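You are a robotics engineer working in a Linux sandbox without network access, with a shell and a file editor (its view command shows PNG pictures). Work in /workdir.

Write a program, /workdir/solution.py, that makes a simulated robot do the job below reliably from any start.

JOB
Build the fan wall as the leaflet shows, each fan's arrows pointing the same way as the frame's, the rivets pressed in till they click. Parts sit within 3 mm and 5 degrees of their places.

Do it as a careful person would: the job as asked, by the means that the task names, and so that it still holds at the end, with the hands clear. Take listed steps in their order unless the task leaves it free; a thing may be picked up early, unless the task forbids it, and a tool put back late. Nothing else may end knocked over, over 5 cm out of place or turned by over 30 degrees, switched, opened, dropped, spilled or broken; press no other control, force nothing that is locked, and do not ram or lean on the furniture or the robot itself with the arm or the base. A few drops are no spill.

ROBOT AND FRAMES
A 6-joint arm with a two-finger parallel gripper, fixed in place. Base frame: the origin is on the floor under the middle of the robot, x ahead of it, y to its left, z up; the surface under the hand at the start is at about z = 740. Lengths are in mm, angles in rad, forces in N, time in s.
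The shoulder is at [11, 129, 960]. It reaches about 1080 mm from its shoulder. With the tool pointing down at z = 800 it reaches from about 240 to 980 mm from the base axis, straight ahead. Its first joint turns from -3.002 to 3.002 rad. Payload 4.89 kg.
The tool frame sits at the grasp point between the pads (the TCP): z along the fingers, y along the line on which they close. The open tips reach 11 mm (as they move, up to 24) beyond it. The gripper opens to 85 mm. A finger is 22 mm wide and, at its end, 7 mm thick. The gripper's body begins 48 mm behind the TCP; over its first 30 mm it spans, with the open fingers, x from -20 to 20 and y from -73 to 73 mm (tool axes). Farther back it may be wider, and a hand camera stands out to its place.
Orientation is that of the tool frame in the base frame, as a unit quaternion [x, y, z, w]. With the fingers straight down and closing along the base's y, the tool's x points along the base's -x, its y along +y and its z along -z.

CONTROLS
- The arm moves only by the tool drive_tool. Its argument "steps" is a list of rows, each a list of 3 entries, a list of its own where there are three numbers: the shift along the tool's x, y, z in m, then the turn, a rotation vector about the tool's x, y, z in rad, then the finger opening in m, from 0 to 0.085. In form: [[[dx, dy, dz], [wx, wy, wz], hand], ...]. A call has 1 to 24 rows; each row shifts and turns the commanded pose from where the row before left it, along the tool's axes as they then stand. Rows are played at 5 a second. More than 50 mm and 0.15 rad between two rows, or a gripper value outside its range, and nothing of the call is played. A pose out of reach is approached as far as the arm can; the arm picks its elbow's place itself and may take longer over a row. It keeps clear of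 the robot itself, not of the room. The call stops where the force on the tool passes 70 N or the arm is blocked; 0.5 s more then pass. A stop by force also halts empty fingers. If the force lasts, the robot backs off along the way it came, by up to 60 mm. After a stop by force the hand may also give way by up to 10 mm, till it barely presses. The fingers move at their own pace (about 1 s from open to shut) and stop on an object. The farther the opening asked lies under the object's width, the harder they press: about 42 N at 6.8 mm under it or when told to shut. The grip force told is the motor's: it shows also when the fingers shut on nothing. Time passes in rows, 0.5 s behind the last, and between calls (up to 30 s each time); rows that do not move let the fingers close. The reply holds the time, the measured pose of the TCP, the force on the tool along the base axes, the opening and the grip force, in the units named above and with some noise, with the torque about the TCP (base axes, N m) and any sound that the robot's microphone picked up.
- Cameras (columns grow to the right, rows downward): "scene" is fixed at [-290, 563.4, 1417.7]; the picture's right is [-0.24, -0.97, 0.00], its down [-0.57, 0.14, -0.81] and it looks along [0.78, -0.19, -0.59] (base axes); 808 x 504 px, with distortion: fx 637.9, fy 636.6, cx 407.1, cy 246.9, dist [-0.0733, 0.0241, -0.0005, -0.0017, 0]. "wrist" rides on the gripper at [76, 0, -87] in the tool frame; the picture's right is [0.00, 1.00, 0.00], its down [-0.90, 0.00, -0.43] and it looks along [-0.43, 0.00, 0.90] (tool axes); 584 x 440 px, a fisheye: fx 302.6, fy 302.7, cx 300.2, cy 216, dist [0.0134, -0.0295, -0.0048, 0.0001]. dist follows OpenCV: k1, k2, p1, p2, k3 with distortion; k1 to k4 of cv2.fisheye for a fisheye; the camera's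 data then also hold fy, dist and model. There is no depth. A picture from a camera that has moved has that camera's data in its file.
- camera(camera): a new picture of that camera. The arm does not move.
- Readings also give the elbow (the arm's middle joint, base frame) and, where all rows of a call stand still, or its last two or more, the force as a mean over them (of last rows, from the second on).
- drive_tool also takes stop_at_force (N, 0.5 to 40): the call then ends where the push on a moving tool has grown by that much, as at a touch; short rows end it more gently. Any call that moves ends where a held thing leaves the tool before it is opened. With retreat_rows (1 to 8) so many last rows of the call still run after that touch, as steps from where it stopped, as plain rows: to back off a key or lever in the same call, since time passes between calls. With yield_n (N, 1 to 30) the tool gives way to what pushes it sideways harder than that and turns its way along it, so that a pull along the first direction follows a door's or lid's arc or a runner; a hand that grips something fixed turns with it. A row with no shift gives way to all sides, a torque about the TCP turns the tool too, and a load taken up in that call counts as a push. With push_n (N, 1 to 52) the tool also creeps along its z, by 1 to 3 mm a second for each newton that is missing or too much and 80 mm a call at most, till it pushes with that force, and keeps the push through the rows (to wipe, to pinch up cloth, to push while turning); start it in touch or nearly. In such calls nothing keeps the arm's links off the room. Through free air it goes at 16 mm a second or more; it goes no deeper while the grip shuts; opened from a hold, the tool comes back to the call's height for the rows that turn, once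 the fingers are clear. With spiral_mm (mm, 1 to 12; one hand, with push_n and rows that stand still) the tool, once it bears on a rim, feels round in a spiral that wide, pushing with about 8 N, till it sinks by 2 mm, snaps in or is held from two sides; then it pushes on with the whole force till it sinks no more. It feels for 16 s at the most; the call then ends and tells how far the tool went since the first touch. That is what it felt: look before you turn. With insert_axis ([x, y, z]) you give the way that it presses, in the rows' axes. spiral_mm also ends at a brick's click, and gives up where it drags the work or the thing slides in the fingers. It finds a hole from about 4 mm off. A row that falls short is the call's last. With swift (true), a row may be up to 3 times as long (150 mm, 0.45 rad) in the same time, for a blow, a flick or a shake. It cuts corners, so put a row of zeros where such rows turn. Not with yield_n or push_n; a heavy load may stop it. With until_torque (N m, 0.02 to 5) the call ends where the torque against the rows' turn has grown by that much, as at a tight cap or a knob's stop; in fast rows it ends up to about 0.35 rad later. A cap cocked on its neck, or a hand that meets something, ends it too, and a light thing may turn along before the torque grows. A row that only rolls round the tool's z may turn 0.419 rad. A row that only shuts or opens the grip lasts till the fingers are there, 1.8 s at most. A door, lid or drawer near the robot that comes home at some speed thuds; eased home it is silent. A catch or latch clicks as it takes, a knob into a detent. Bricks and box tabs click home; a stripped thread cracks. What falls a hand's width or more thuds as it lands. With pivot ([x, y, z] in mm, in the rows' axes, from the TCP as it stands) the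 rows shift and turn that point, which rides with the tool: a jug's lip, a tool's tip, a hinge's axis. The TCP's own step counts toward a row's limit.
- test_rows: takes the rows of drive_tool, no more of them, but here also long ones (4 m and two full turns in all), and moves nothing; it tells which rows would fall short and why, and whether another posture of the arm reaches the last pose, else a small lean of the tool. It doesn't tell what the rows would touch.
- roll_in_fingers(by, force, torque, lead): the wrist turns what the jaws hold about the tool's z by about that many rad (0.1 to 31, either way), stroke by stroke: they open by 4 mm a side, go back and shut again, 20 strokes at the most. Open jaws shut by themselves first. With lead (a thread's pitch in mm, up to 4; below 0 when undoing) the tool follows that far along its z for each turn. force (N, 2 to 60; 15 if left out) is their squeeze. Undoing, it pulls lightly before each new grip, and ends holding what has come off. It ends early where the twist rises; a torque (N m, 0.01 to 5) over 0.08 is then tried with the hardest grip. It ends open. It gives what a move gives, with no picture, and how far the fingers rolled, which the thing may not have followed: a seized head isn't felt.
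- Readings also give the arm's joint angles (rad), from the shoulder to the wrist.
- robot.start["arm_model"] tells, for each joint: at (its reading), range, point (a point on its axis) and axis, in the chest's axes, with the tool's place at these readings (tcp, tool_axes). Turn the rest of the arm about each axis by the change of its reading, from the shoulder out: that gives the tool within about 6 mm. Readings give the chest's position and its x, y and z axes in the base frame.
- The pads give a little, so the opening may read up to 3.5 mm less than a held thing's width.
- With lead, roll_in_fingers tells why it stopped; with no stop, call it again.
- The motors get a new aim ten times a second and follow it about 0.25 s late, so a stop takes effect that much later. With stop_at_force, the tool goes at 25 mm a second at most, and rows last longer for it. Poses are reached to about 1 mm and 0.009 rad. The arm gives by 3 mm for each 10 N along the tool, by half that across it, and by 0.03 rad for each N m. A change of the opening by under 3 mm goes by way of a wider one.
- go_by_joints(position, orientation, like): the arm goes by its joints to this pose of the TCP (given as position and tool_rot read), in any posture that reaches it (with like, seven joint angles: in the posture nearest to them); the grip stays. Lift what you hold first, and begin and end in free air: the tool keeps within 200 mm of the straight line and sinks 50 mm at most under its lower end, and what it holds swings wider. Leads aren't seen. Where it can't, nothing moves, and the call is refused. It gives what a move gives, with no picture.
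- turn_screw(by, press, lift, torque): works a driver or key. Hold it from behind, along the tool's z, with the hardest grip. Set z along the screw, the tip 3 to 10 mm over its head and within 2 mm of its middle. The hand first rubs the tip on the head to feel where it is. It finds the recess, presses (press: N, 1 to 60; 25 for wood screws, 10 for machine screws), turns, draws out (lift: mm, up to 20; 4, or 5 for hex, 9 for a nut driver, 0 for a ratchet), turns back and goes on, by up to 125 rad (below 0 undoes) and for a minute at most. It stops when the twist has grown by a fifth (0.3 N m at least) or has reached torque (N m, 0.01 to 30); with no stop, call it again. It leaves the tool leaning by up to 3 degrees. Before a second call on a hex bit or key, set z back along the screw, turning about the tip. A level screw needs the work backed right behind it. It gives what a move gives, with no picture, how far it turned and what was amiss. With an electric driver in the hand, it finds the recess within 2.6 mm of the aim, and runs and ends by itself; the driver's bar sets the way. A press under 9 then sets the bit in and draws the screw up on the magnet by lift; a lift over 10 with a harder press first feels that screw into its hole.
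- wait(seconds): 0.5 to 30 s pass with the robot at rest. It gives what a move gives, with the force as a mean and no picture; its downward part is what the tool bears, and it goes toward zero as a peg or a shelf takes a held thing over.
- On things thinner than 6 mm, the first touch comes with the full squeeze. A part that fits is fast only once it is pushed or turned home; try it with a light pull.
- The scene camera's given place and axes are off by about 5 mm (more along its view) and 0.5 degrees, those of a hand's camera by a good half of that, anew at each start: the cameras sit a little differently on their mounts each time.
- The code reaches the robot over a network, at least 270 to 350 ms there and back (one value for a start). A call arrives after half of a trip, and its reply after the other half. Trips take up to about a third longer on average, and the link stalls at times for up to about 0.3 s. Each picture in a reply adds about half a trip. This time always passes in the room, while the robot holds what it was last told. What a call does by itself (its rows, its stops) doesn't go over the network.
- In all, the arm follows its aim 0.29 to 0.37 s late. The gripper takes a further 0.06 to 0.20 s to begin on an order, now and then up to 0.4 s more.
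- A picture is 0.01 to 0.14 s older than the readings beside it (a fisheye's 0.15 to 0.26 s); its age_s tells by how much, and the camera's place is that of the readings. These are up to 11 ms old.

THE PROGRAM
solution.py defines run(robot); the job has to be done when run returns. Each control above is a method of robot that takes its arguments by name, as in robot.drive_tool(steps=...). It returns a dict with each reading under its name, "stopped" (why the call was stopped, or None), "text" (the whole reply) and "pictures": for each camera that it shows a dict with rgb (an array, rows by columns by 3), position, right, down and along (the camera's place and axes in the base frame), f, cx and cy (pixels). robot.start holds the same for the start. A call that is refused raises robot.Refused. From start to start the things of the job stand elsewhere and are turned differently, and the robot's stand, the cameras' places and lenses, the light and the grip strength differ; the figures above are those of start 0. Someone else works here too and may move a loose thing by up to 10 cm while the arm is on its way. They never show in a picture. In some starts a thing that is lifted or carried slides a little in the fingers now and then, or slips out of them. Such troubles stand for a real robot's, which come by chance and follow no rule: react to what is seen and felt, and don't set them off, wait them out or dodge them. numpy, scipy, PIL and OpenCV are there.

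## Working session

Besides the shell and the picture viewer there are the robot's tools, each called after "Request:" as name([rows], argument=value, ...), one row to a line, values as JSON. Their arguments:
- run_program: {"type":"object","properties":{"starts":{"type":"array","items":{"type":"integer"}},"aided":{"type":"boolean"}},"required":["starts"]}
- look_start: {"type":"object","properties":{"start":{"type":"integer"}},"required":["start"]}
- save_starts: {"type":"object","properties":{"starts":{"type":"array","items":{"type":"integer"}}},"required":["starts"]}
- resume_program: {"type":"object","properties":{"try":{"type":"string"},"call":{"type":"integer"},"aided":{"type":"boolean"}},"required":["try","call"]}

Start 0 reads:
time_s: 0.0
position: [502.6, 313.1, 1054.1]
tool_rot: [0.0, 1.0, 0.0, 0.0]
ft_force: [-0.1, -0.7, 1.3]
torque: [0.01, 0.04, -0.01]
width: 85.1
grip_force: 0.0
joint angles: [0.367, 0.101, 0.0, 1.691, 1.794, 1.571, 0.367]
elbow: [99.3, 24.2, 1383.7]
chest position: [-0.2, 0.0, 960.0]
chest axes: [[1.0, 0.0, 0.0], [0.0, 1.0, 0.0], [0.0, 0.0, 1.0]]
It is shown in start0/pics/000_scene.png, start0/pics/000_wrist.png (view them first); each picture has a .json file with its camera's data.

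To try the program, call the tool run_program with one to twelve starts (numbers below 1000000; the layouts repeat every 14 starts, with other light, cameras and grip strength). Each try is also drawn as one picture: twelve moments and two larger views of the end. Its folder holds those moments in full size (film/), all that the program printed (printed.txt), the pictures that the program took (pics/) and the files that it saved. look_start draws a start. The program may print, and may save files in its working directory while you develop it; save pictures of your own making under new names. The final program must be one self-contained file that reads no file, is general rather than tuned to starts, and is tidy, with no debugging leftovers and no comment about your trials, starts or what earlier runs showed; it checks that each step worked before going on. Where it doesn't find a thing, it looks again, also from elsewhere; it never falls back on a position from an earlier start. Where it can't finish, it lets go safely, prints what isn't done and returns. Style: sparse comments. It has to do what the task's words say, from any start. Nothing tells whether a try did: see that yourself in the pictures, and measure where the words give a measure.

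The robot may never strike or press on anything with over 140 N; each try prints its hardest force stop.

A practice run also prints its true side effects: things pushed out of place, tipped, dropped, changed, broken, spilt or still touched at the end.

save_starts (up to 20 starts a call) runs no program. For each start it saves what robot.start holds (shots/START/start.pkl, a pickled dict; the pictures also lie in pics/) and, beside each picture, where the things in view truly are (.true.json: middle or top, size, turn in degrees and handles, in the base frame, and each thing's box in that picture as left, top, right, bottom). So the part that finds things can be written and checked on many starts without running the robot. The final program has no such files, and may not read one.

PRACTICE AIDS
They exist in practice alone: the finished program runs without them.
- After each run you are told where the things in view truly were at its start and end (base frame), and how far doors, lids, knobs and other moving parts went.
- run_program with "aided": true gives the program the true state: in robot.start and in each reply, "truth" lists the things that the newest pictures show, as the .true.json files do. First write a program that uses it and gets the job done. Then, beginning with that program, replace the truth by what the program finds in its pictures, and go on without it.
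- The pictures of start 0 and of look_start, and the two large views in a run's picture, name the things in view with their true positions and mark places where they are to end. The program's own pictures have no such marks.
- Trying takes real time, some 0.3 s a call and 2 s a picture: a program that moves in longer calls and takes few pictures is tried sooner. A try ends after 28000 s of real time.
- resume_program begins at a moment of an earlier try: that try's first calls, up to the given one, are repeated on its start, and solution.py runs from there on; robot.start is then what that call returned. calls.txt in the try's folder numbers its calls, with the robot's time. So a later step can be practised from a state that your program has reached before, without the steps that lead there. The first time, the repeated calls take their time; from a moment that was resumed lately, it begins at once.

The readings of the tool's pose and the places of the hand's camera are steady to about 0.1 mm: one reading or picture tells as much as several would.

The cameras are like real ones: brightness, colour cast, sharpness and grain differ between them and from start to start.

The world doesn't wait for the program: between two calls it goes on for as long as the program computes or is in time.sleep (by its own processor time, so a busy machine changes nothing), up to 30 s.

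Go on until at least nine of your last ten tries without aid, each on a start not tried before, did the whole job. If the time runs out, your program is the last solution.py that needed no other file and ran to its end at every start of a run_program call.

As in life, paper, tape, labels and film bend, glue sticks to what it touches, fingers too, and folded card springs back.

```bash
cd /workdir; ls -laR . | head -50; cat start0/pics/*.json; nproc; free -g; python3 -V
```

```text
.:
total 16
drwxr-xr-x  4 agent agent 4096 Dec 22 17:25 .
drwxr-xr-x 22 root  root  4096 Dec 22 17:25 ..
drwxr-xr-x  2 agent agent 4096 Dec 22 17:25 pics
drwxr-xr-x  3 agent agent 4096 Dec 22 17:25 start0

./pics:
total 8
drwxr-xr-x 2 agent agent 4096 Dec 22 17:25 .
drwxr-xr-x 4 agent agent 4096 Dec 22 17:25 ..

./start0:
total 12
drwxr-xr-x 3 agent agent 4096 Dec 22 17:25 .
drwxr-xr-x 4 agent agent 4096 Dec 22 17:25 ..
drwxr-xr-x 2 agent agent 4096 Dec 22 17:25 pics

./start0/pics:
total 892
drwxr-xr-x 2 agent agent   4096 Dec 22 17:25 .
drwxr-xr-x 3 agent agent   4096 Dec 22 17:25 ..
-rw-r--r-- 1 agent agent    278 Jan  1  1970 000_scene.json
-rw-r--r-- 1 agent agent 543446 Jan  1  1970 000_scene.png
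-rw-r--r-- 1 agent agent    267 Jan  1  1970 000_wrist.json
-rw-r--r-- 1 agent agent 351288 Jan  1  1970 000_wrist.png
{"position": [-290.0, 563.4, 1417.7], "right": [-0.2352, -0.9719, 0.0], "down": [-0.5747, 0.1391, -0.8065], "along": [0.7838, -0.1897, -0.5913], "f": 637.9, "cx": 407.1, "cy": 246.9, "fy": 636.6, "dist": [-0.0733, 0.0241, -0.0005, -0.0017, 0], "model": "radial", "age_s": 0.023}{"position": [427.1, 313.7, 1141.1], "right": [-0.0, 1.0, -0.0007], "down": [0.903, 0.0003, 0.4296], "along": [0.4296, -0.0007, -0.903], "f": 302.6, "cx": 300.2, "cy": 216.0, "fy": 302.7, "dist": [0.0134, -0.0295, -0.0048, 0.0001], "model": "fisheye", "age_s": 0.227}2
               total        used        free      shared  buff/cache   available
Mem:               3           0           3           0           0           3
Swap:              0           0           0
Python 3.13.15
```

View /workdir/start0/pics/000_scene.png

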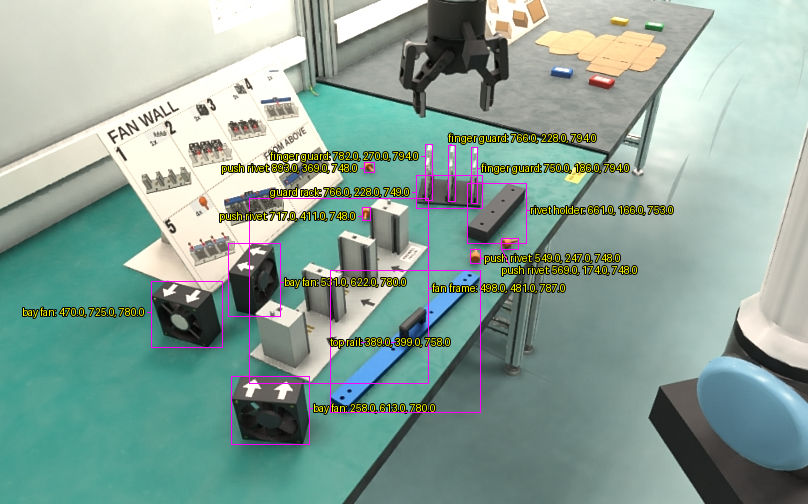

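View /workdir/start0/pics/000_wrist.png

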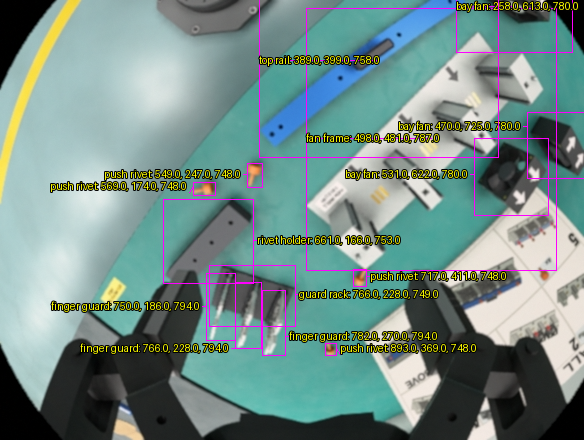

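Request:
save_starts(starts=[0,1,2,3,4,5,6,7,8,9,10,11,12,13])

```text
shots/0: start.pkl, pics/000_scene.true.json, pics/000_wrist.true.json
shots/1: start.pkl, pics/000_scene.true.json, pics/000_wrist.true.json
shots/2: start.pkl, pics/000_scene.true.json, pics/000_wrist.true.json
shots/3: start.pkl, pics/000_scene.true.json, pics/000_wrist.true.json
shots/4: start.pkl, pics/000_scene.true.json, pics/000_wrist.true.json
shots/5: start.pkl, pics/000_scene.true.json, pics/000_wrist.true.json
shots/6: start.pkl, pics/000_scene.true.json, pics/000_wrist.true.json
shots/7: start.pkl, pics/000_scene.true.json, pics/000_wrist.true.json
shots/8: start.pkl, pics/000_scene.true.json, pics/000_wrist.true.json
shots/9: start.pkl, pics/000_scene.true.json, pics/000_wrist.true.json
shots/10: start.pkl, pics/000_scene.true.json, pics/000_wrist.true.json
shots/11: start.pkl, pics/000_scene.true.json, pics/000_wrist.true.json
shots/12: start.pkl, pics/000_scene.true.json, pics/000_wrist.true.json
shots/13: start.pkl, pics/000_scene.true.json, pics/000_wrist.true.json
```

```bash
cd /workdir; ls shots/0/pics; cat shots/0/pics/000_scene.true.json; python3 -c "
import pickle
d=pickle.load(open('shots/0/start.pkl','rb'))
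for k,v in d.items():
    if k!='pictures': print(k,v)
for k,v in d['pictures'].items(): print(k,{a:b for a,b in v.items() if a!='rgb'})
"; pip list 2>/dev/null
```

```text
000_scene.json
000_scene.png
000_scene.true.json
000_wrist.json
000_wrist.png
000_wrist.true.json
{"time_s": 0.0, "things": [{"name": "fan frame", "centre": [498.0, 481.0, 787.0], "size": [360.0, 110.0, 94.0], "yaw": -42.0, "tilt": 0, "foot_top_z": [740.0, 834.0], "box": [249, 198, 428, 383]}, {"name": "bay fan", "centre": [258.0, 613.0, 780.0], "size": [80.0, 38.0, 80.0], "yaw": -109.0, "tilt": 0, "foot_top_z": [740.0, 820.0], "box": [231, 376, 309, 444]}, {"name": "finger guard", "centre": [750.0, 186.0, 794.0], "size": [80.0, 5.0, 97.0], "yaw": -21.0, "tilt": 0, "foot_top_z": [746.0, 843.0], "box": [471, 147, 477, 203]}, {"name": "bay fan", "centre": [470.0, 725.0, 780.0], "size": [80.0, 38.0, 80.0], "yaw": 57.0, "tilt": 0, "foot_top_z": [740.0, 820.0], "box": [151, 281, 222, 347]}, {"name": "finger guard", "centre": [766.0, 228.0, 794.0], "size": [80.0, 5.0, 97.0], "yaw": -21.0, "tilt": 0, "foot_top_z": [746.0, 843.0], "box": [448, 145, 455, 201]}, {"name": "bay fan", "centre": [531.0, 622.0, 780.0], "size": [80.0, 38.0, 80.0], "yaw": -30.0, "tilt": 0, "foot_top_z": [740.0, 820.0], "box": [228, 243, 280, 316]}, {"name": "finger guard", "centre": [782.0, 270.0, 794.0], "size": [80.0, 5.0, 97.0], "yaw": -21.0, "tilt": 0, "foot_top_z": [746.0, 843.0], "box": [425, 144, 432, 200]}, {"name": "top rail", "centre": [389.0, 399.0, 758.0], "size": [340.0, 30.0, 36.0], "yaw": -50.0, "tilt": 0, "foot_top_z": [740.0, 776.0], "box": [330, 270, 480, 412]}, {"name": "push rivet", "centre": [549.0, 247.0, 748.0], "size": [17.0, 17.0, 31.0], "yaw": -109.0, "tilt": 90, "foot_top_z": [740.0, 757.0], "box": [470, 249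, 480, 263]}, {"name": "push rivet", "centre": [569.0, 174.0, 748.0], "size": [17.0, 17.0, 31.0], "yaw": -168.0, "tilt": 90, "foot_top_z": [740.0, 757.0], "box": [501, 238, 518, 249]}, {"name": "push rivet", "centre": [717.0, 411.0, 748.0], "size": [17.0, 17.0, 31.0], "yaw": 71.0, "tilt": 90, "foot_top_z": [740.0, 757.0], "box": [362, 207, 370, 220]}, {"name": "push rivet", "centre": [893.0, 369.0, 748.0], "size": [17.0, 17.0, 31.0], "yaw": 105.0, "tilt": 90, "foot_top_z": [740.0, 757.0], "box": [364, 162, 374, 172]}, {"name": "rivet holder", "centre": [661.0, 166.0, 753.0], "size": [176.0, 40.0, 26.0], "yaw": -45.0, "tilt": 0, "foot_top_z": [740.0, 766.0], "box": [467, 183, 526, 243]}, {"name": "guard rack", "centre": [766.0, 228.0, 749.0], "size": [92.0, 126.0, 19.0], "yaw": -21.0, "tilt": 0, "foot_top_z": [740.0, 759.0], "box": [416, 175, 482, 208]}]}stopped None
text time_s: 0.0
position: [502.6, 313.1, 1054.1]
tool_rot: [0.0, 1.0, 0.0, 0.0]
ft_force: [-0.1, -0.7, 1.3]
torque: [0.01, 0.04, -0.01]
width: 85.1
grip_force: 0.0
joint angles: [0.367, 0.101, 0.0, 1.691, 1.794, 1.571, 0.367]
elbow: [99.3, 24.2, 1383.7]
chest position: [-0.2, 0.0, 960.0]
chest axes: [[1.0, 0.0, 0.0], [0.0, 1.0, 0.0], [0.0, 0.0, 1.0]]
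time_s 0.0
position [502.6, 313.1, 1054.1]
tool_rot [0.0, 1.0, 0.0, 0.0]
ft_force [-0.1, -0.7, 1.3]
torque [0.01, 0.04, -0.01]
width 85.1
grip_force 0.0
joint angles [0.367, 0.101, 0.0, 1.691, 1.794, 1.571, 0.367]
elbow [99.3, 24.2, 1383.7]
chest position [-0.2, 0.0, 960.0]
chest axes [[1.0, 0.0, 0.0], [0.0, 1.0, 0.0], [0.0, 0.0, 1.0]]
arm_model {'at': [0.366, 0.1014, 0.0, 1.69192, 1.79333, 1.5708, 0.36582], 'range': [[-2.96706, 2.96706], [-1.65806, 1.95477], [0.0, 0.0], [0.03491, 2.86234], [-1.15192, 4.76475], [-2.96706, 2.96706], [-3.05433, 3.05433]], 'point': [[60.0, 0.0, 0.0], [10.6, 128.9, 0.0], [10.6, 128.9, 0.0], [97.7, 21.9, 422.8], [454.7, 158.7, 336.3], [409.2, 277.3, 336.3], [502.6, 313.1, 236.3]], 'axis': [[0.0, 0.0, 1.0], [-0.3578, 0.9338, 0.0], [0.0, 0.0, 0.0], [-0.3578, 0.9338, 0.0], [0.3578, -0.9338, 0.0], [-0.9338, -0.3578, 0.0001], [-0.0001, 0.0, -1.0]], 'slides': [False, False, False, False, False, False, False], 'tcp': [502.6, 313.1, 94.2], 'tool_axes': [[-1.0, -0.0001, 0.0001], [-0.0001, 1.0, 0.0], [-0.0001, 0.0, -1.0]]}
scene {'position': array([-290. ,  563.4, 1417.7]), 'right': array([-0.2352, -0.9719,  0.    ]), 'down': array([-0.5747,  0.1391, -0.8065]), 'along': array([ 0.7838, -0.1897, -0.5913]), 'f': 637.9, 'cx': 407.1, 'cy': 246.9, 'fy': 636.6, 'dist': array([-0.0733,  0.0241, -0.0005, -0.0017,  0.    ]), 'model': 'radial', 'age_s': 0.023}
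wrist {'position': array([ 427.1,  313.7, 1141.1]), 'right': array([-0.e+00,  1.e+00, -7.e-04]), 'down': array([9.030e-01, 3.000e-04, 4.296e-01]), 'along': array([ 4.296e-01, -7.000e-04, -9.030e-01]), 'f': 302.6, 'cx': 300.2, 'cy': 216.0, 'fy': 302.7, 'dist': array([ 0.0134, -0.0295, -0.0048,  0.0001]), 'model': 'fisheye', 'age_s': 0.227}
```

```bash
cd /workdir; mkdir -p v; python3 -c "
import pickle,cv2,numpy as np
ims=[];ws=[]
for i in range(14):
    d=pickle.load(open(f'shots/{i}/start.pkl','rb'))
    im=d['pictures']['scene']['rgb'][:,:,::-1].copy(); ims.append(im)
    w=d['pictures']['wrist']['rgb'][:,:,::-1].copy(); ws.append(w)
    print(i,d['position'],d['tool_rot'],d['pictures']['scene']['position'],d['pictures']['scene']['along'],d['chest position'],d['joint angles'],im.shape,w.shape)
for k in range(0,14,4):
    a=(ims+[ims[0]*0]*2)[k:k+4]
    cv2.imwrite(f'v/sc{k}.png',np.vstack([np.hstack(a[:2]),np.hstack(a[2:])]))
cv2.imwrite('v/leaf0.png',cv2.resize(ims[0][50:320,90:360],None,fx=4,fy=4,interpolation=cv2.INTER_CUBIC))
"
python3 -c "
import json
for i in range(14):
    print('---',i)
    a=json.load(open(f'/workdir/shots/{i}/pics/000_scene.true.json'))['things']
    for t in a: print('  ',t['name'],t['centre'],t['size'],t['yaw'],t['tilt'],t['foot_top_z'])
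"
```

```text
0 [502.6, 313.1, 1054.1] [0.0, 1.0, 0.0, 0.0] [-290.   563.4 1417.7] [ 0.7838 -0.1897 -0.5913] [-0.2, 0.0, 960.0] [0.367, 0.101, 0.0, 1.691, 1.794, 1.571, 0.367] (504, 808, 3) (440, 584, 3)
1 [286.6, 562.9, 1027.2] [-0.001, 1.0, 0.0, 0.0] [ 663.9  -47.4 1583.6] [-0.1223  0.6837 -0.7195] [0.1, 0.1, 960.1] [0.965, 0.269, 0.0, 1.562, 1.831, 1.571, 0.965] (504, 808, 3) (440, 584, 3)
2 [296.0, 508.0, 1009.1] [-0.001, 1.0, 0.0, 0.0] [ 682.6 -551.1 1705.3] [-0.1144  0.7353 -0.668 ] [-0.0, 0.1, 959.9] [0.894, 0.173, 0.0, 1.73, 1.902, 1.571, 0.894] (504, 808, 3) (440, 584, 3)
3 [565.3, 235.6, 1113.6] [0.0, 1.0, 0.0, 0.0] [ -10.6  574.9 1669.5] [ 0.54   -0.0558 -0.8398] [0.1, 0.1, 960.2] [0.194, 0.119, 0.0, 1.52, 1.639, 1.571, 0.194] (504, 808, 3) (440, 584, 3)
4 [278.3, 434.1, 1063.8] [0.0, 1.0, 0.0, 0.0] [ 771.3 -325.6 1604.1] [-0.1917  0.6088 -0.7698] [0.1, -0.1, 960.0] [0.826, -0.04, 0.0, 1.813, 1.773, 1.571, 0.826] (504, 808, 3) (440, 584, 3)
5 [529.2, 226.6, 1087.1] [0.0, 1.0, 0.0, 0.0] [-191.3  496.3 1607.8] [ 0.6309  0.0738 -0.7723] [0.1, -0.1, 960.0] [0.19, 0.037, 0.0, 1.677, 1.714, 1.571, 0.188] (504, 808, 3) (440, 584, 3)
6 [336.6, 286.3, 1114.9] [0.0, 1.0, 0.0, 0.0] [ 597.  -102.6 1685.6] [-0.05    0.5347 -0.8436] [-0.2, 0.0, 960.0] [0.459, -0.278, 0.0, 1.88, 1.6, 1.571, 0.459] (504, 808, 3) (440, 584, 3)
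7 [324.5, 312.4, 1060.5] [0.0, 1.0, 0.0, 0.0] [ 733.4 -241.9 1907.7] [-0.176   0.5712 -0.8017] [-0.1, 0.0, 960.0] [0.534, -0.234, 0.0, 1.986, 1.752, 1.571, 0.534] (504, 808, 3) (440, 584, 3)
8 [567.6, 153.3, 1007.1] [0.0, 1.0, 0.0, 0.0] [-184.8  662.8 1496.4] [ 0.6935 -0.1773 -0.6983] [0.1, 0.1, 959.9] [0.038, 0.105, 0.0, 1.813, 1.918, 1.571, 0.038] (504, 808, 3) (440, 584, 3)
9 [482.2, 280.1, 1081.8] [-0.001, 1.0, 0.0, 0.001] [-142.2  774.9 1535.2] [ 0.6247 -0.3453 -0.7004] [0.2, 0.1, 960.1] [0.318, 0.003, 0.0, 1.726, 1.73, 1.571, 0.318] (504, 808, 3) (440, 584, 3)
10 [558.5, 49.3, 1056.3] [0.0, 1.0, 0.0, 0.0] [-333.5  457.6 1426.4] [ 0.8294 -0.0125 -0.5585] [-0.2, 0.0, 959.8] [-0.173, 0.0, 0.0, 1.792, 1.794, 1.571, -0.173] (504, 808, 3) (440, 584, 3)
11 [116.0, 449.6, 1055.8] [0.0, 1.0, 0.0, 0.0] [-137.3  804.2 1537.1] [ 0.6831 -0.2105 -0.6993] [-0.1, -0.1, 960.1] [1.147, -0.119, 0.0, 1.906, 1.787, 1.571, 1.147] (504, 808, 3) (440, 584, 3)
12 [162.8, 465.5, 1028.9] [0.0, 1.0, 0.0, 0.0] [-283.7  792.6 1499.2] [ 0.7498 -0.17   -0.6395] [0.0, 0.1, 960.2] [1.068, -0.042, 0.0, 1.906, 1.864, 1.571, 1.068] (504, 808, 3) (440, 584, 3)
13 [21.4, 548.9, 1026.3] [0.0, 1.0, 0.0, 0.0] [ 398.3 -202.6 1561.4] [-0.0234  0.637  -0.7705] [0.0, 0.0, 959.9] [1.395, 0.138, 0.0, 1.724, 1.862, 1.571, 1.395] (504, 808, 3) (440, 584, 3)
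--- 0
   fan frame [498.0, 481.0, 787.0] [360.0, 110.0, 94.0] -42.0 0 [740.0, 834.0]
   bay fan [258.0, 613.0, 780.0] [80.0, 38.0, 80.0] -109.0 0 [740.0, 820.0]
   finger guard [750.0, 186.0, 794.0] [80.0, 5.0, 97.0] -21.0 0 [746.0, 843.0]
   bay fan [470.0, 725.0, 780.0] [80.0, 38.0, 80.0] 57.0 0 [740.0, 820.0]
   finger guard [766.0, 228.0, 794.0] [80.0, 5.0, 97.0] -21.0 0 [746.0, 843.0]
   bay fan [531.0, 622.0, 780.0] [80.0, 38.0, 80.0] -30.0 0 [740.0, 820.0]
   finger guard [782.0, 270.0, 794.0] [80.0, 5.0, 97.0] -21.0 0 [746.0, 843.0]
   top rail [389.0, 399.0, 758.0] [340.0, 30.0, 36.0] -50.0 0 [740.0, 776.0]
   push rivet [549.0, 247.0, 748.0] [17.0, 17.0, 31.0] -109.0 90 [740.0, 757.0]
   push rivet [569.0, 174.0, 748.0] [17.0, 17.0, 31.0] -168.0 90 [740.0, 757.0]
   push rivet [717.0, 411.0, 748.0] [17.0, 17.0, 31.0] 71.0 90 [740.0, 757.0]
   push rivet [893.0, 369.0, 748.0] [17.0, 17.0, 31.0] 105.0 90 [740.0, 757.0]
   rivet holder [661.0, 166.0, 753.0] [176.0, 40.0, 26.0] -45.0 0 [740.0, 766.0]
   guard rack [766.0, 228.0, 749.0] [92.0, 126.0, 19.0] -21.0 0 [740.0, 759.0]
--- 1
   fan frame [460.0, 620.0, 787.0] [360.0, 110.0, 94.0] 134.0 0 [740.0, 834.0]
   bay fan [526.0, 755.0, 780.0] [80.0, 38.0, 80.0] 28.0 0 [740.0, 820.0]
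   finger guard [694.0, 499.0, 794.0] [80.0, 5.0, 97.0] -58.0 0 [746.0, 843.0]
   bay fan [263.0, 873.0, 780.0] [80.0, 38.0, 80.0] -1.0 0 [740.0, 820.0]
   finger guard [732.0, 523.0, 794.0] [80.0, 5.0, 97.0] -58.0 0 [746.0, 843.0]
   bay fan [394.0, 961.0, 780.0] [80.0, 38.0, 80.0] -166.0 0 [740.0, 820.0]
   finger guard [770.0, 547.0, 794.0] [80.0, 5.0, 97.0] -58.0 0 [746.0, 843.0]
   top rail [415.0, 509.0, 758.0] [340.0, 30.0, 36.0] -40.0 0 [740.0, 776.0]
   push rivet [922.0, 545.0, 748.0] [17.0, 17.0, 31.0] 173.0 90 [740.0, 757.0]
   push rivet [582.0, 645.0, 748.0] [17.0, 17.0, 31.0] -64.0 90 [740.0, 757.0]
   push rivet [621.0, 452.0, 748.0] [17.0, 17.0, 31.0] 39.0 90 [740.0, 757.0]
   push rivet [710.0, 390.0, 748.0] [17.0, 17.0, 31.0] -27.0 90 [740.0, 757.0]
--- 2
   fan frame [579.0, 482.0, 787.0] [360.0, 110.0, 94.0] -43.0 0 [740.0, 834.0]
   bay fan [233.0, 778.0, 780.0] [80.0, 38.0, 80.0] 106.0 0 [740.0, 820.0]
   finger guard [701.0, 235.0, 794.0] [80.0, 5.0, 97.0] -53.0 0 [746.0, 843.0]
   bay fan [358.0, 623.0, 780.0] [80.0, 38.0, 80.0] -102.0 0 [740.0, 820.0]
   finger guard [737.0, 262.0, 794.0] [80.0, 5.0, 97.0] -53.0 0 [746.0, 843.0]
   bay fan [407.0, 717.0, 780.0] [80.0, 38.0, 80.0] 146.0 0 [740.0, 820.0]
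   finger guard [773.0, 290.0, 794.0] [80.0, 5.0, 97.0] -53.0 0 [746.0, 843.0]
   top rail [407.0, 390.0, 758.0] [340.0, 30.0, 36.0] -41.0 0 [740.0, 776.0]
   push rivet [628.0, 110.0, 748.0] [17.0, 17.0, 31.0] -100.0 90 [740.0, 757.0]
   push rivet [851.0, 317.0, 748.0] [17.0, 17.0, 31.0] -81.0 90 [740.0, 757.0]
   push rivet [571.0, 316.0, 748.0] [17.0, 17.0, 31.0] -109.0 90 [740.0, 757.0]
   push rivet [791.0, 151.0, 748.0] [17.0, 17.0, 31.0] 92.0 90 [740.0, 757.0]
--- 3
   fan frame [554.0, 512.0, 787.0] [360.0, 110.0, 94.0] -45.0 0 [740.0, 834.0]
   bay fan [493.0, 855.0, 780.0] [80.0, 38.0, 80.0] -15.0 0 [740.0, 820.0]
   finger guard [761.0, 291.0, 794.0] [80.0, 5.0, 97.0] -32.0 0 [746.0, 843.0]
   bay fan [269.0, 595.0, 780.0] [80.0, 38.0, 80.0] 39.0 0 [740.0, 820.0]
   finger guard [785.0, 330.0, 794.0] [80.0, 5.0, 97.0] -32.0 0 [746.0, 843.0]
   bay fan [369.0, 737.0, 780.0] [80.0, 38.0, 80.0] 136.0 0 [740.0, 820.0]
   finger guard [809.0, 368.0, 794.0] [80.0, 5.0, 97.0] -32.0 0 [746.0, 843.0]
   top rail [430.0, 417.0, 758.0] [340.0, 30.0, 36.0] 138.0 0 [740.0, 776.0]
   push rivet [956.0, 425.0, 748.0] [17.0, 17.0, 31.0] 157.0 90 [740.0, 757.0]
   push rivet [829.0, 467.0, 748.0] [17.0, 17.0, 31.0] -116.0 90 [740.0, 757.0]
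   push rivet [804.0, 175.0, 748.0] [17.0, 17.0, 31.0] -51.0 90 [740.0, 757.0]
   push rivet [572.0, 273.0, 748.0] [17.0, 17.0, 31.0] 178.0 90 [740.0, 757.0]
   rivet holder [697.0, 202.0, 753.0] [176.0, 40.0, 26.0] -45.0 0 [740.0, 766.0]
   guard rack [785.0, 330.0, 749.0] [92.0, 126.0, 19.0] -32.0 0 [740.0, 759.0]
--- 4
   fan frame [501.0, 522.0, 787.0] [360.0, 110.0, 94.0] -28.0 0 [740.0, 834.0]
   bay fan [383.0, 750.0, 780.0] [80.0, 38.0, 80.0] 132.0 0 [740.0, 820.0]
   finger guard [869.0, 278.0, 794.0] [80.0, 5.0, 97.0] -21.0 0 [746.0, 843.0]
   bay fan [227.0, 622.0, 780.0] [80.0, 38.0, 80.0] 156.0 0 [740.0, 820.0]
   finger guard [886.0, 320.0, 794.0] [80.0, 5.0, 97.0] -21.0 0 [746.0, 843.0]
   bay fan [302.0, 706.0, 780.0] [80.0, 38.0, 80.0] 68.0 0 [740.0, 820.0]
   finger guard [902.0, 362.0, 794.0] [80.0, 5.0, 97.0] -21.0 0 [746.0, 843.0]
   top rail [410.0, 391.0, 758.0] [340.0, 30.0, 36.0] -39.0 0 [740.0, 776.0]
   push rivet [922.0, 164.0, 748.0] [17.0, 17.0, 31.0] 151.0 90 [740.0, 757.0]
   push rivet [767.0, 23.0, 748.0] [17.0, 17.0, 31.0] 50.0 90 [740.0, 757.0]
   push rivet [653.0, 277.0, 748.0] [17.0, 17.0, 31.0] 157.0 90 [740.0, 757.0]
   push rivet [621.0, 113.0, 748.0] [17.0, 17.0, 31.0] 126.0 90 [740.0, 757.0]
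--- 5
   fan frame [510.0, 683.0, 787.0] [360.0, 110.0, 94.0] -36.0 0 [740.0, 834.0]
   bay fan [172.0, 882.0, 780.0] [80.0, 38.0, 80.0] 179.0 0 [740.0, 820.0]
   finger guard [735.0, 328.0, 794.0] [80.0, 5.0, 97.0] -36.0 0 [746.0, 843.0]
   bay fan [153.0, 740.0, 780.0] [80.0, 38.0, 80.0] -180.0 0 [740.0, 820.0]
   finger guard [761.0, 364.0, 794.0] [80.0, 5.0, 97.0] -36.0 0 [746.0, 843.0]
   bay fan [367.0, 915.0, 780.0] [80.0, 38.0, 80.0] -60.0 0 [740.0, 820.0]
   finger guard [787.0, 401.0, 794.0] [80.0, 5.0, 97.0] -36.0 0 [746.0, 843.0]
   top rail [378.0, 541.0, 758.0] [340.0, 30.0, 36.0] -47.0 0 [740.0, 776.0]
   push rivet [505.0, 511.0, 748.0] [17.0, 17.0, 31.0] 44.0 90 [740.0, 757.0]
   push rivet [602.0, 443.0, 748.0] [17.0, 17.0, 31.0] -2.0 90 [740.0, 757.0]
   push rivet [689.0, 471.0, 748.0] [17.0, 17.0, 31.0] 5.0 90 [740.0, 757.0]
   push rivet [552.0, 326.0, 748.0] [17.0, 17.0, 31.0] 95.0 90 [740.0, 757.0]
   rivet holder [661.0, 308.0, 753.0] [176.0, 40.0, 26.0] -45.0 0 [740.0, 766.0]
   guard rack [761.0, 364.0, 749.0] [92.0, 126.0, 19.0] -36.0 0 [740.0, 759.0]
--- 6
   fan frame [546.0, 499.0, 787.0] [360.0, 110.0, 94.0] 135.0 0 [740.0, 834.0]
   bay fan [255.0, 509.0, 780.0] [80.0, 38.0, 80.0] 74.0 0 [740.0, 820.0]
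   finger guard [701.0, 243.0, 794.0] [80.0, 5.0, 97.0] -51.0 0 [746.0, 843.0]
   bay fan [296.0, 676.0, 780.0] [80.0, 38.0, 80.0] 120.0 0 [740.0, 820.0]
   finger guard [736.0, 271.0, 794.0] [80.0, 5.0, 97.0] -51.0 0 [746.0, 843.0]
   bay fan [349.0, 814.0, 780.0] [80.0, 38.0, 80.0] -52.0 0 [740.0, 820.0]
   finger guard [771.0, 299.0, 794.0] [80.0, 5.0, 97.0] -51.0 0 [746.0, 843.0]
   top rail [452.0, 364.0, 758.0] [340.0, 30.0, 36.0] -52.0 0 [740.0, 776.0]
   push rivet [604.0, 122.0, 748.0] [17.0, 17.0, 31.0] -176.0 90 [740.0, 757.0]
   push rivet [915.0, 287.0, 748.0] [17.0, 17.0, 31.0] -125.0 90 [740.0, 757.0]
   push rivet [874.0, 263.0, 748.0] [17.0, 17.0, 31.0] 10.0 90 [740.0, 757.0]
   push rivet [560.0, 187.0, 748.0] [17.0, 17.0, 31.0] 46.0 90 [740.0, 757.0]
--- 7
   fan frame [452.0, 577.0, 787.0] [360.0, 110.0, 94.0] -45.0 0 [740.0, 834.0]
   bay fan [178.0, 735.0, 780.0] [80.0, 38.0, 80.0] 149.0 0 [740.0, 820.0]
   finger guard [674.0, 352.0, 794.0] [80.0, 5.0, 97.0] -42.0 0 [746.0, 843.0]
   bay fan [283.0, 759.0, 780.0] [80.0, 38.0, 80.0] -153.0 0 [740.0, 820.0]
   finger guard [705.0, 385.0, 794.0] [80.0, 5.0, 97.0] -42.0 0 [746.0, 843.0]
   bay fan [301.0, 864.0, 780.0] [80.0, 38.0, 80.0] 131.0 0 [740.0, 820.0]
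   finger guard [735.0, 418.0, 794.0] [80.0, 5.0, 97.0] -42.0 0 [746.0, 843.0]
   top rail [266.0, 499.0, 758.0] [340.0, 30.0, 36.0] -43.0 0 [740.0, 776.0]
   push rivet [506.0, 228.0, 748.0] [17.0, 17.0, 31.0] 73.0 90 [740.0, 757.0]
   push rivet [559.0, 356.0, 748.0] [17.0, 17.0, 31.0] 136.0 90 [740.0, 757.0]
   push rivet [782.0, 261.0, 748.0] [17.0, 17.0, 31.0] 128.0 90 [740.0, 757.0]
   push rivet [618.0, 420.0, 748.0] [17.0, 17.0, 31.0] 150.0 90 [740.0, 757.0]
   rivet holder [590.0, 237.0, 753.0] [176.0, 40.0, 26.0] -45.0 0 [740.0, 766.0]
--- 8
   fan frame [419.0, 498.0, 787.0] [360.0, 110.0, 94.0] -49.0 0 [740.0, 834.0]
   bay fan [212.0, 682.0, 780.0] [80.0, 38.0, 80.0] -29.0 0 [740.0, 820.0]
   finger guard [683.0, 214.0, 794.0] [80.0, 5.0, 97.0] -9.0 0 [746.0, 843.0]
   bay fan [276.0, 741.0, 780.0] [80.0, 38.0, 80.0] -33.0 0 [740.0, 820.0]
   finger guard [691.0, 258.0, 794.0] [80.0, 5.0, 97.0] -9.0 0 [746.0, 843.0]
   bay fan [333.0, 830.0, 780.0] [80.0, 38.0, 80.0] -108.0 0 [740.0, 820.0]
   finger guard [698.0, 302.0, 794.0] [80.0, 5.0, 97.0] -9.0 0 [746.0, 843.0]
   top rail [325.0, 405.0, 758.0] [340.0, 30.0, 36.0] 143.0 0 [740.0, 776.0]
   push rivet [552.0, 306.0, 748.0] [17.0, 17.0, 31.0] -19.0 90 [740.0, 757.0]
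   push rivet [634.0, 373.0, 748.0] [17.0, 17.0, 31.0] -64.0 90 [740.0, 757.0]
   push rivet [466.0, 197.0, 748.0] [17.0, 17.0, 31.0] 41.0 90 [740.0, 757.0]
   push rivet [502.0, 152.0, 748.0] [17.0, 17.0, 31.0] 31.0 90 [740.0, 757.0]
   rivet holder [590.0, 166.0, 753.0] [176.0, 40.0, 26.0] -45.0 0 [740.0, 766.0]
   guard rack [691.0, 258.0, 749.0] [92.0, 126.0, 19.0] -9.0 0 [740.0, 759.0]
--- 9
   fan frame [522.0, 479.0, 787.0] [360.0, 110.0, 94.0] -45.0 0 [740.0, 834.0]
   bay fan [393.0, 677.0, 780.0] [80.0, 38.0, 80.0] 25.0 0 [740.0, 820.0]
   finger guard [728.0, 264.0, 794.0] [80.0, 5.0, 97.0] -47.0 0 [746.0, 843.0]
   bay fan [249.0, 675.0, 780.0] [80.0, 38.0, 80.0] 168.0 0 [740.0, 820.0]
   finger guard [760.0, 295.0, 794.0] [80.0, 5.0, 97.0] -47.0 0 [746.0, 843.0]
   bay fan [395.0, 841.0, 780.0] [80.0, 38.0, 80.0] 160.0 0 [740.0, 820.0]
   finger guard [793.0, 325.0, 794.0] [80.0, 5.0, 97.0] -47.0 0 [746.0, 843.0]
   top rail [412.0, 394.0, 758.0] [340.0, 30.0, 36.0] 124.0 0 [740.0, 776.0]
   push rivet [690.0, 444.0, 748.0] [17.0, 17.0, 31.0] 27.0 90 [740.0, 757.0]
   push rivet [665.0, 85.0, 748.0] [17.0, 17.0, 31.0] -82.0 90 [740.0, 757.0]
   push rivet [889.0, 484.0, 748.0] [17.0, 17.0, 31.0] 21.0 90 [740.0, 757.0]
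   push rivet [639.0, 284.0, 748.0] [17.0, 17.0, 31.0] 55.0 90 [740.0, 757.0]
   rivet holder [661.0, 166.0, 753.0] [176.0, 40.0, 26.0] -45.0 0 [740.0, 766.0]
   guard rack [760.0, 295.0, 749.0] [92.0, 126.0, 19.0] -47.0 0 [740.0, 759.0]
--- 10
   fan frame [545.0, 483.0, 787.0] [360.0, 110.0, 94.0] 119.0 0 [740.0, 834.0]
   bay fan [276.0, 794.0, 780.0] [80.0, 38.0, 80.0] 50.0 0 [740.0, 820.0]
   finger guard [714.0, 196.0, 794.0] [80.0, 5.0, 97.0] -52.0 0 [746.0, 843.0]
   bay fan [292.0, 490.0, 780.0] [80.0, 38.0, 80.0] 34.0 0 [740.0, 820.0]
   finger guard [750.0, 224.0, 794.0] [80.0, 5.0, 97.0] -52.0 0 [746.0, 843.0]
   bay fan [243.0, 656.0, 780.0] [80.0, 38.0, 80.0] -75.0 0 [740.0, 820.0]
   finger guard [786.0, 251.0, 794.0] [80.0, 5.0, 97.0] -52.0 0 [746.0, 843.0]
   top rail [460.0, 344.0, 758.0] [340.0, 30.0, 36.0] -37.0 0 [740.0, 776.0]
   push rivet [625.0, 149.0, 748.0] [17.0, 17.0, 31.0] 49.0 90 [740.0, 757.0]
   push rivet [798.0, 419.0, 748.0] [17.0, 17.0, 31.0] 49.0 90 [740.0, 757.0]
   push rivet [804.0, 148.0, 748.0] [17.0, 17.0, 31.0] -66.0 90 [740.0, 757.0]
   push rivet [897.0, 64.0, 748.0] [17.0, 17.0, 31.0] 89.0 90 [740.0, 757.0]
   rivet holder [697.0, 131.0, 753.0] [176.0, 40.0, 26.0] -45.0 0 [740.0, 766.0]
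   guard rack [750.0, 224.0, 749.0] [92.0, 126.0, 19.0] -52.0 0 [740.0, 759.0]
--- 11
   fan frame [601.0, 695.0, 787.0] [360.0, 110.0, 94.0] -38.0 0 [740.0, 834.0]
   bay fan [320.0, 859.0, 780.0] [80.0, 38.0, 80.0] -63.0 0 [740.0, 820.0]
   finger guard [753.0, 422.0, 794.0] [80.0, 5.0, 97.0] -52.0 0 [746.0, 843.0]
   bay fan [444.0, 887.0, 780.0] [80.0, 38.0, 80.0] 170.0 0 [740.0, 820.0]
   finger guard [788.0, 450.0, 794.0] [80.0, 5.0, 97.0] -52.0 0 [746.0, 843.0]
   bay fan [268.0, 746.0, 780.0] [80.0, 38.0, 80.0] -154.0 0 [740.0, 820.0]
   finger guard [823.0, 478.0, 794.0] [80.0, 5.0, 97.0] -52.0 0 [746.0, 843.0]
   top rail [496.0, 532.0, 758.0] [340.0, 30.0, 36.0] -50.0 0 [740.0, 776.0]
   push rivet [930.0, 595.0, 748.0] [17.0, 17.0, 31.0] -133.0 90 [740.0, 757.0]
   push rivet [760.0, 539.0, 748.0] [17.0, 17.0, 31.0] -43.0 90 [740.0, 757.0]
   push rivet [673.0, 249.0, 748.0] [17.0, 17.0, 31.0] -178.0 90 [740.0, 757.0]
   push rivet [859.0, 356.0, 748.0] [17.0, 17.0, 31.0] 44.0 90 [740.0, 757.0]
--- 12
   fan frame [508.0, 585.0, 787.0] [360.0, 110.0, 94.0] -41.0 0 [740.0, 834.0]
   bay fan [272.0, 531.0, 780.0] [80.0, 38.0, 80.0] 121.0 0 [740.0, 820.0]
   finger guard [782.0, 278.0, 794.0] [80.0, 5.0, 97.0] -40.0 0 [746.0, 843.0]
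   bay fan [403.0, 891.0, 780.0] [80.0, 38.0, 80.0] 73.0 0 [740.0, 820.0]
   finger guard [811.0, 312.0, 794.0] [80.0, 5.0, 97.0] -40.0 0 [746.0, 843.0]
   bay fan [175.0, 768.0, 780.0] [80.0, 38.0, 80.0] -17.0 0 [740.0, 820.0]
   finger guard [840.0, 347.0, 794.0] [80.0, 5.0, 97.0] -40.0 0 [746.0, 843.0]
   top rail [468.0, 362.0, 758.0] [340.0, 30.0, 36.0] -50.0 0 [740.0, 776.0]
   push rivet [390.0, 547.0, 748.0] [17.0, 17.0, 31.0] -107.0 90 [740.0, 757.0]
   push rivet [759.0, 222.0, 748.0] [17.0, 17.0, 31.0] 161.0 90 [740.0, 757.0]
   push rivet [967.0, 397.0, 748.0] [17.0, 17.0, 31.0] 171.0 90 [740.0, 757.0]
   push rivet [563.0, 390.0, 748.0] [17.0, 17.0, 31.0] 50.0 90 [740.0, 757.0]
--- 13
   fan frame [499.0, 526.0, 787.0] [360.0, 110.0, 94.0] 149.0 0 [740.0, 834.0]
   bay fan [208.0, 832.0, 780.0] [80.0, 38.0, 80.0] 96.0 0 [740.0, 820.0]
   finger guard [719.0, 312.0, 794.0] [80.0, 5.0, 97.0] -22.0 0 [746.0, 843.0]
   bay fan [129.0, 631.0, 780.0] [80.0, 38.0, 80.0] 139.0 0 [740.0, 820.0]
   finger guard [737.0, 353.0, 794.0] [80.0, 5.0, 97.0] -22.0 0 [746.0, 843.0]
   bay fan [229.0, 679.0, 780.0] [80.0, 38.0, 80.0] -161.0 0 [740.0, 820.0]
   finger guard [754.0, 395.0, 794.0] [80.0, 5.0, 97.0] -22.0 0 [746.0, 843.0]
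   top rail [341.0, 462.0, 758.0] [340.0, 30.0, 36.0] -38.0 0 [740.0, 776.0]
   push rivet [311.0, 388.0, 748.0] [17.0, 17.0, 31.0] -131.0 90 [740.0, 757.0]
   push rivet [581.0, 166.0, 748.0] [17.0, 17.0, 31.0] -76.0 90 [740.0, 757.0]
   push rivet [517.0, 324.0, 748.0] [17.0, 17.0, 31.0] 81.0 90 [740.0, 757.0]
   push rivet [475.0, 272.0, 748.0] [17.0, 17.0, 31.0] 156.0 90 [740.0, 757.0]
```

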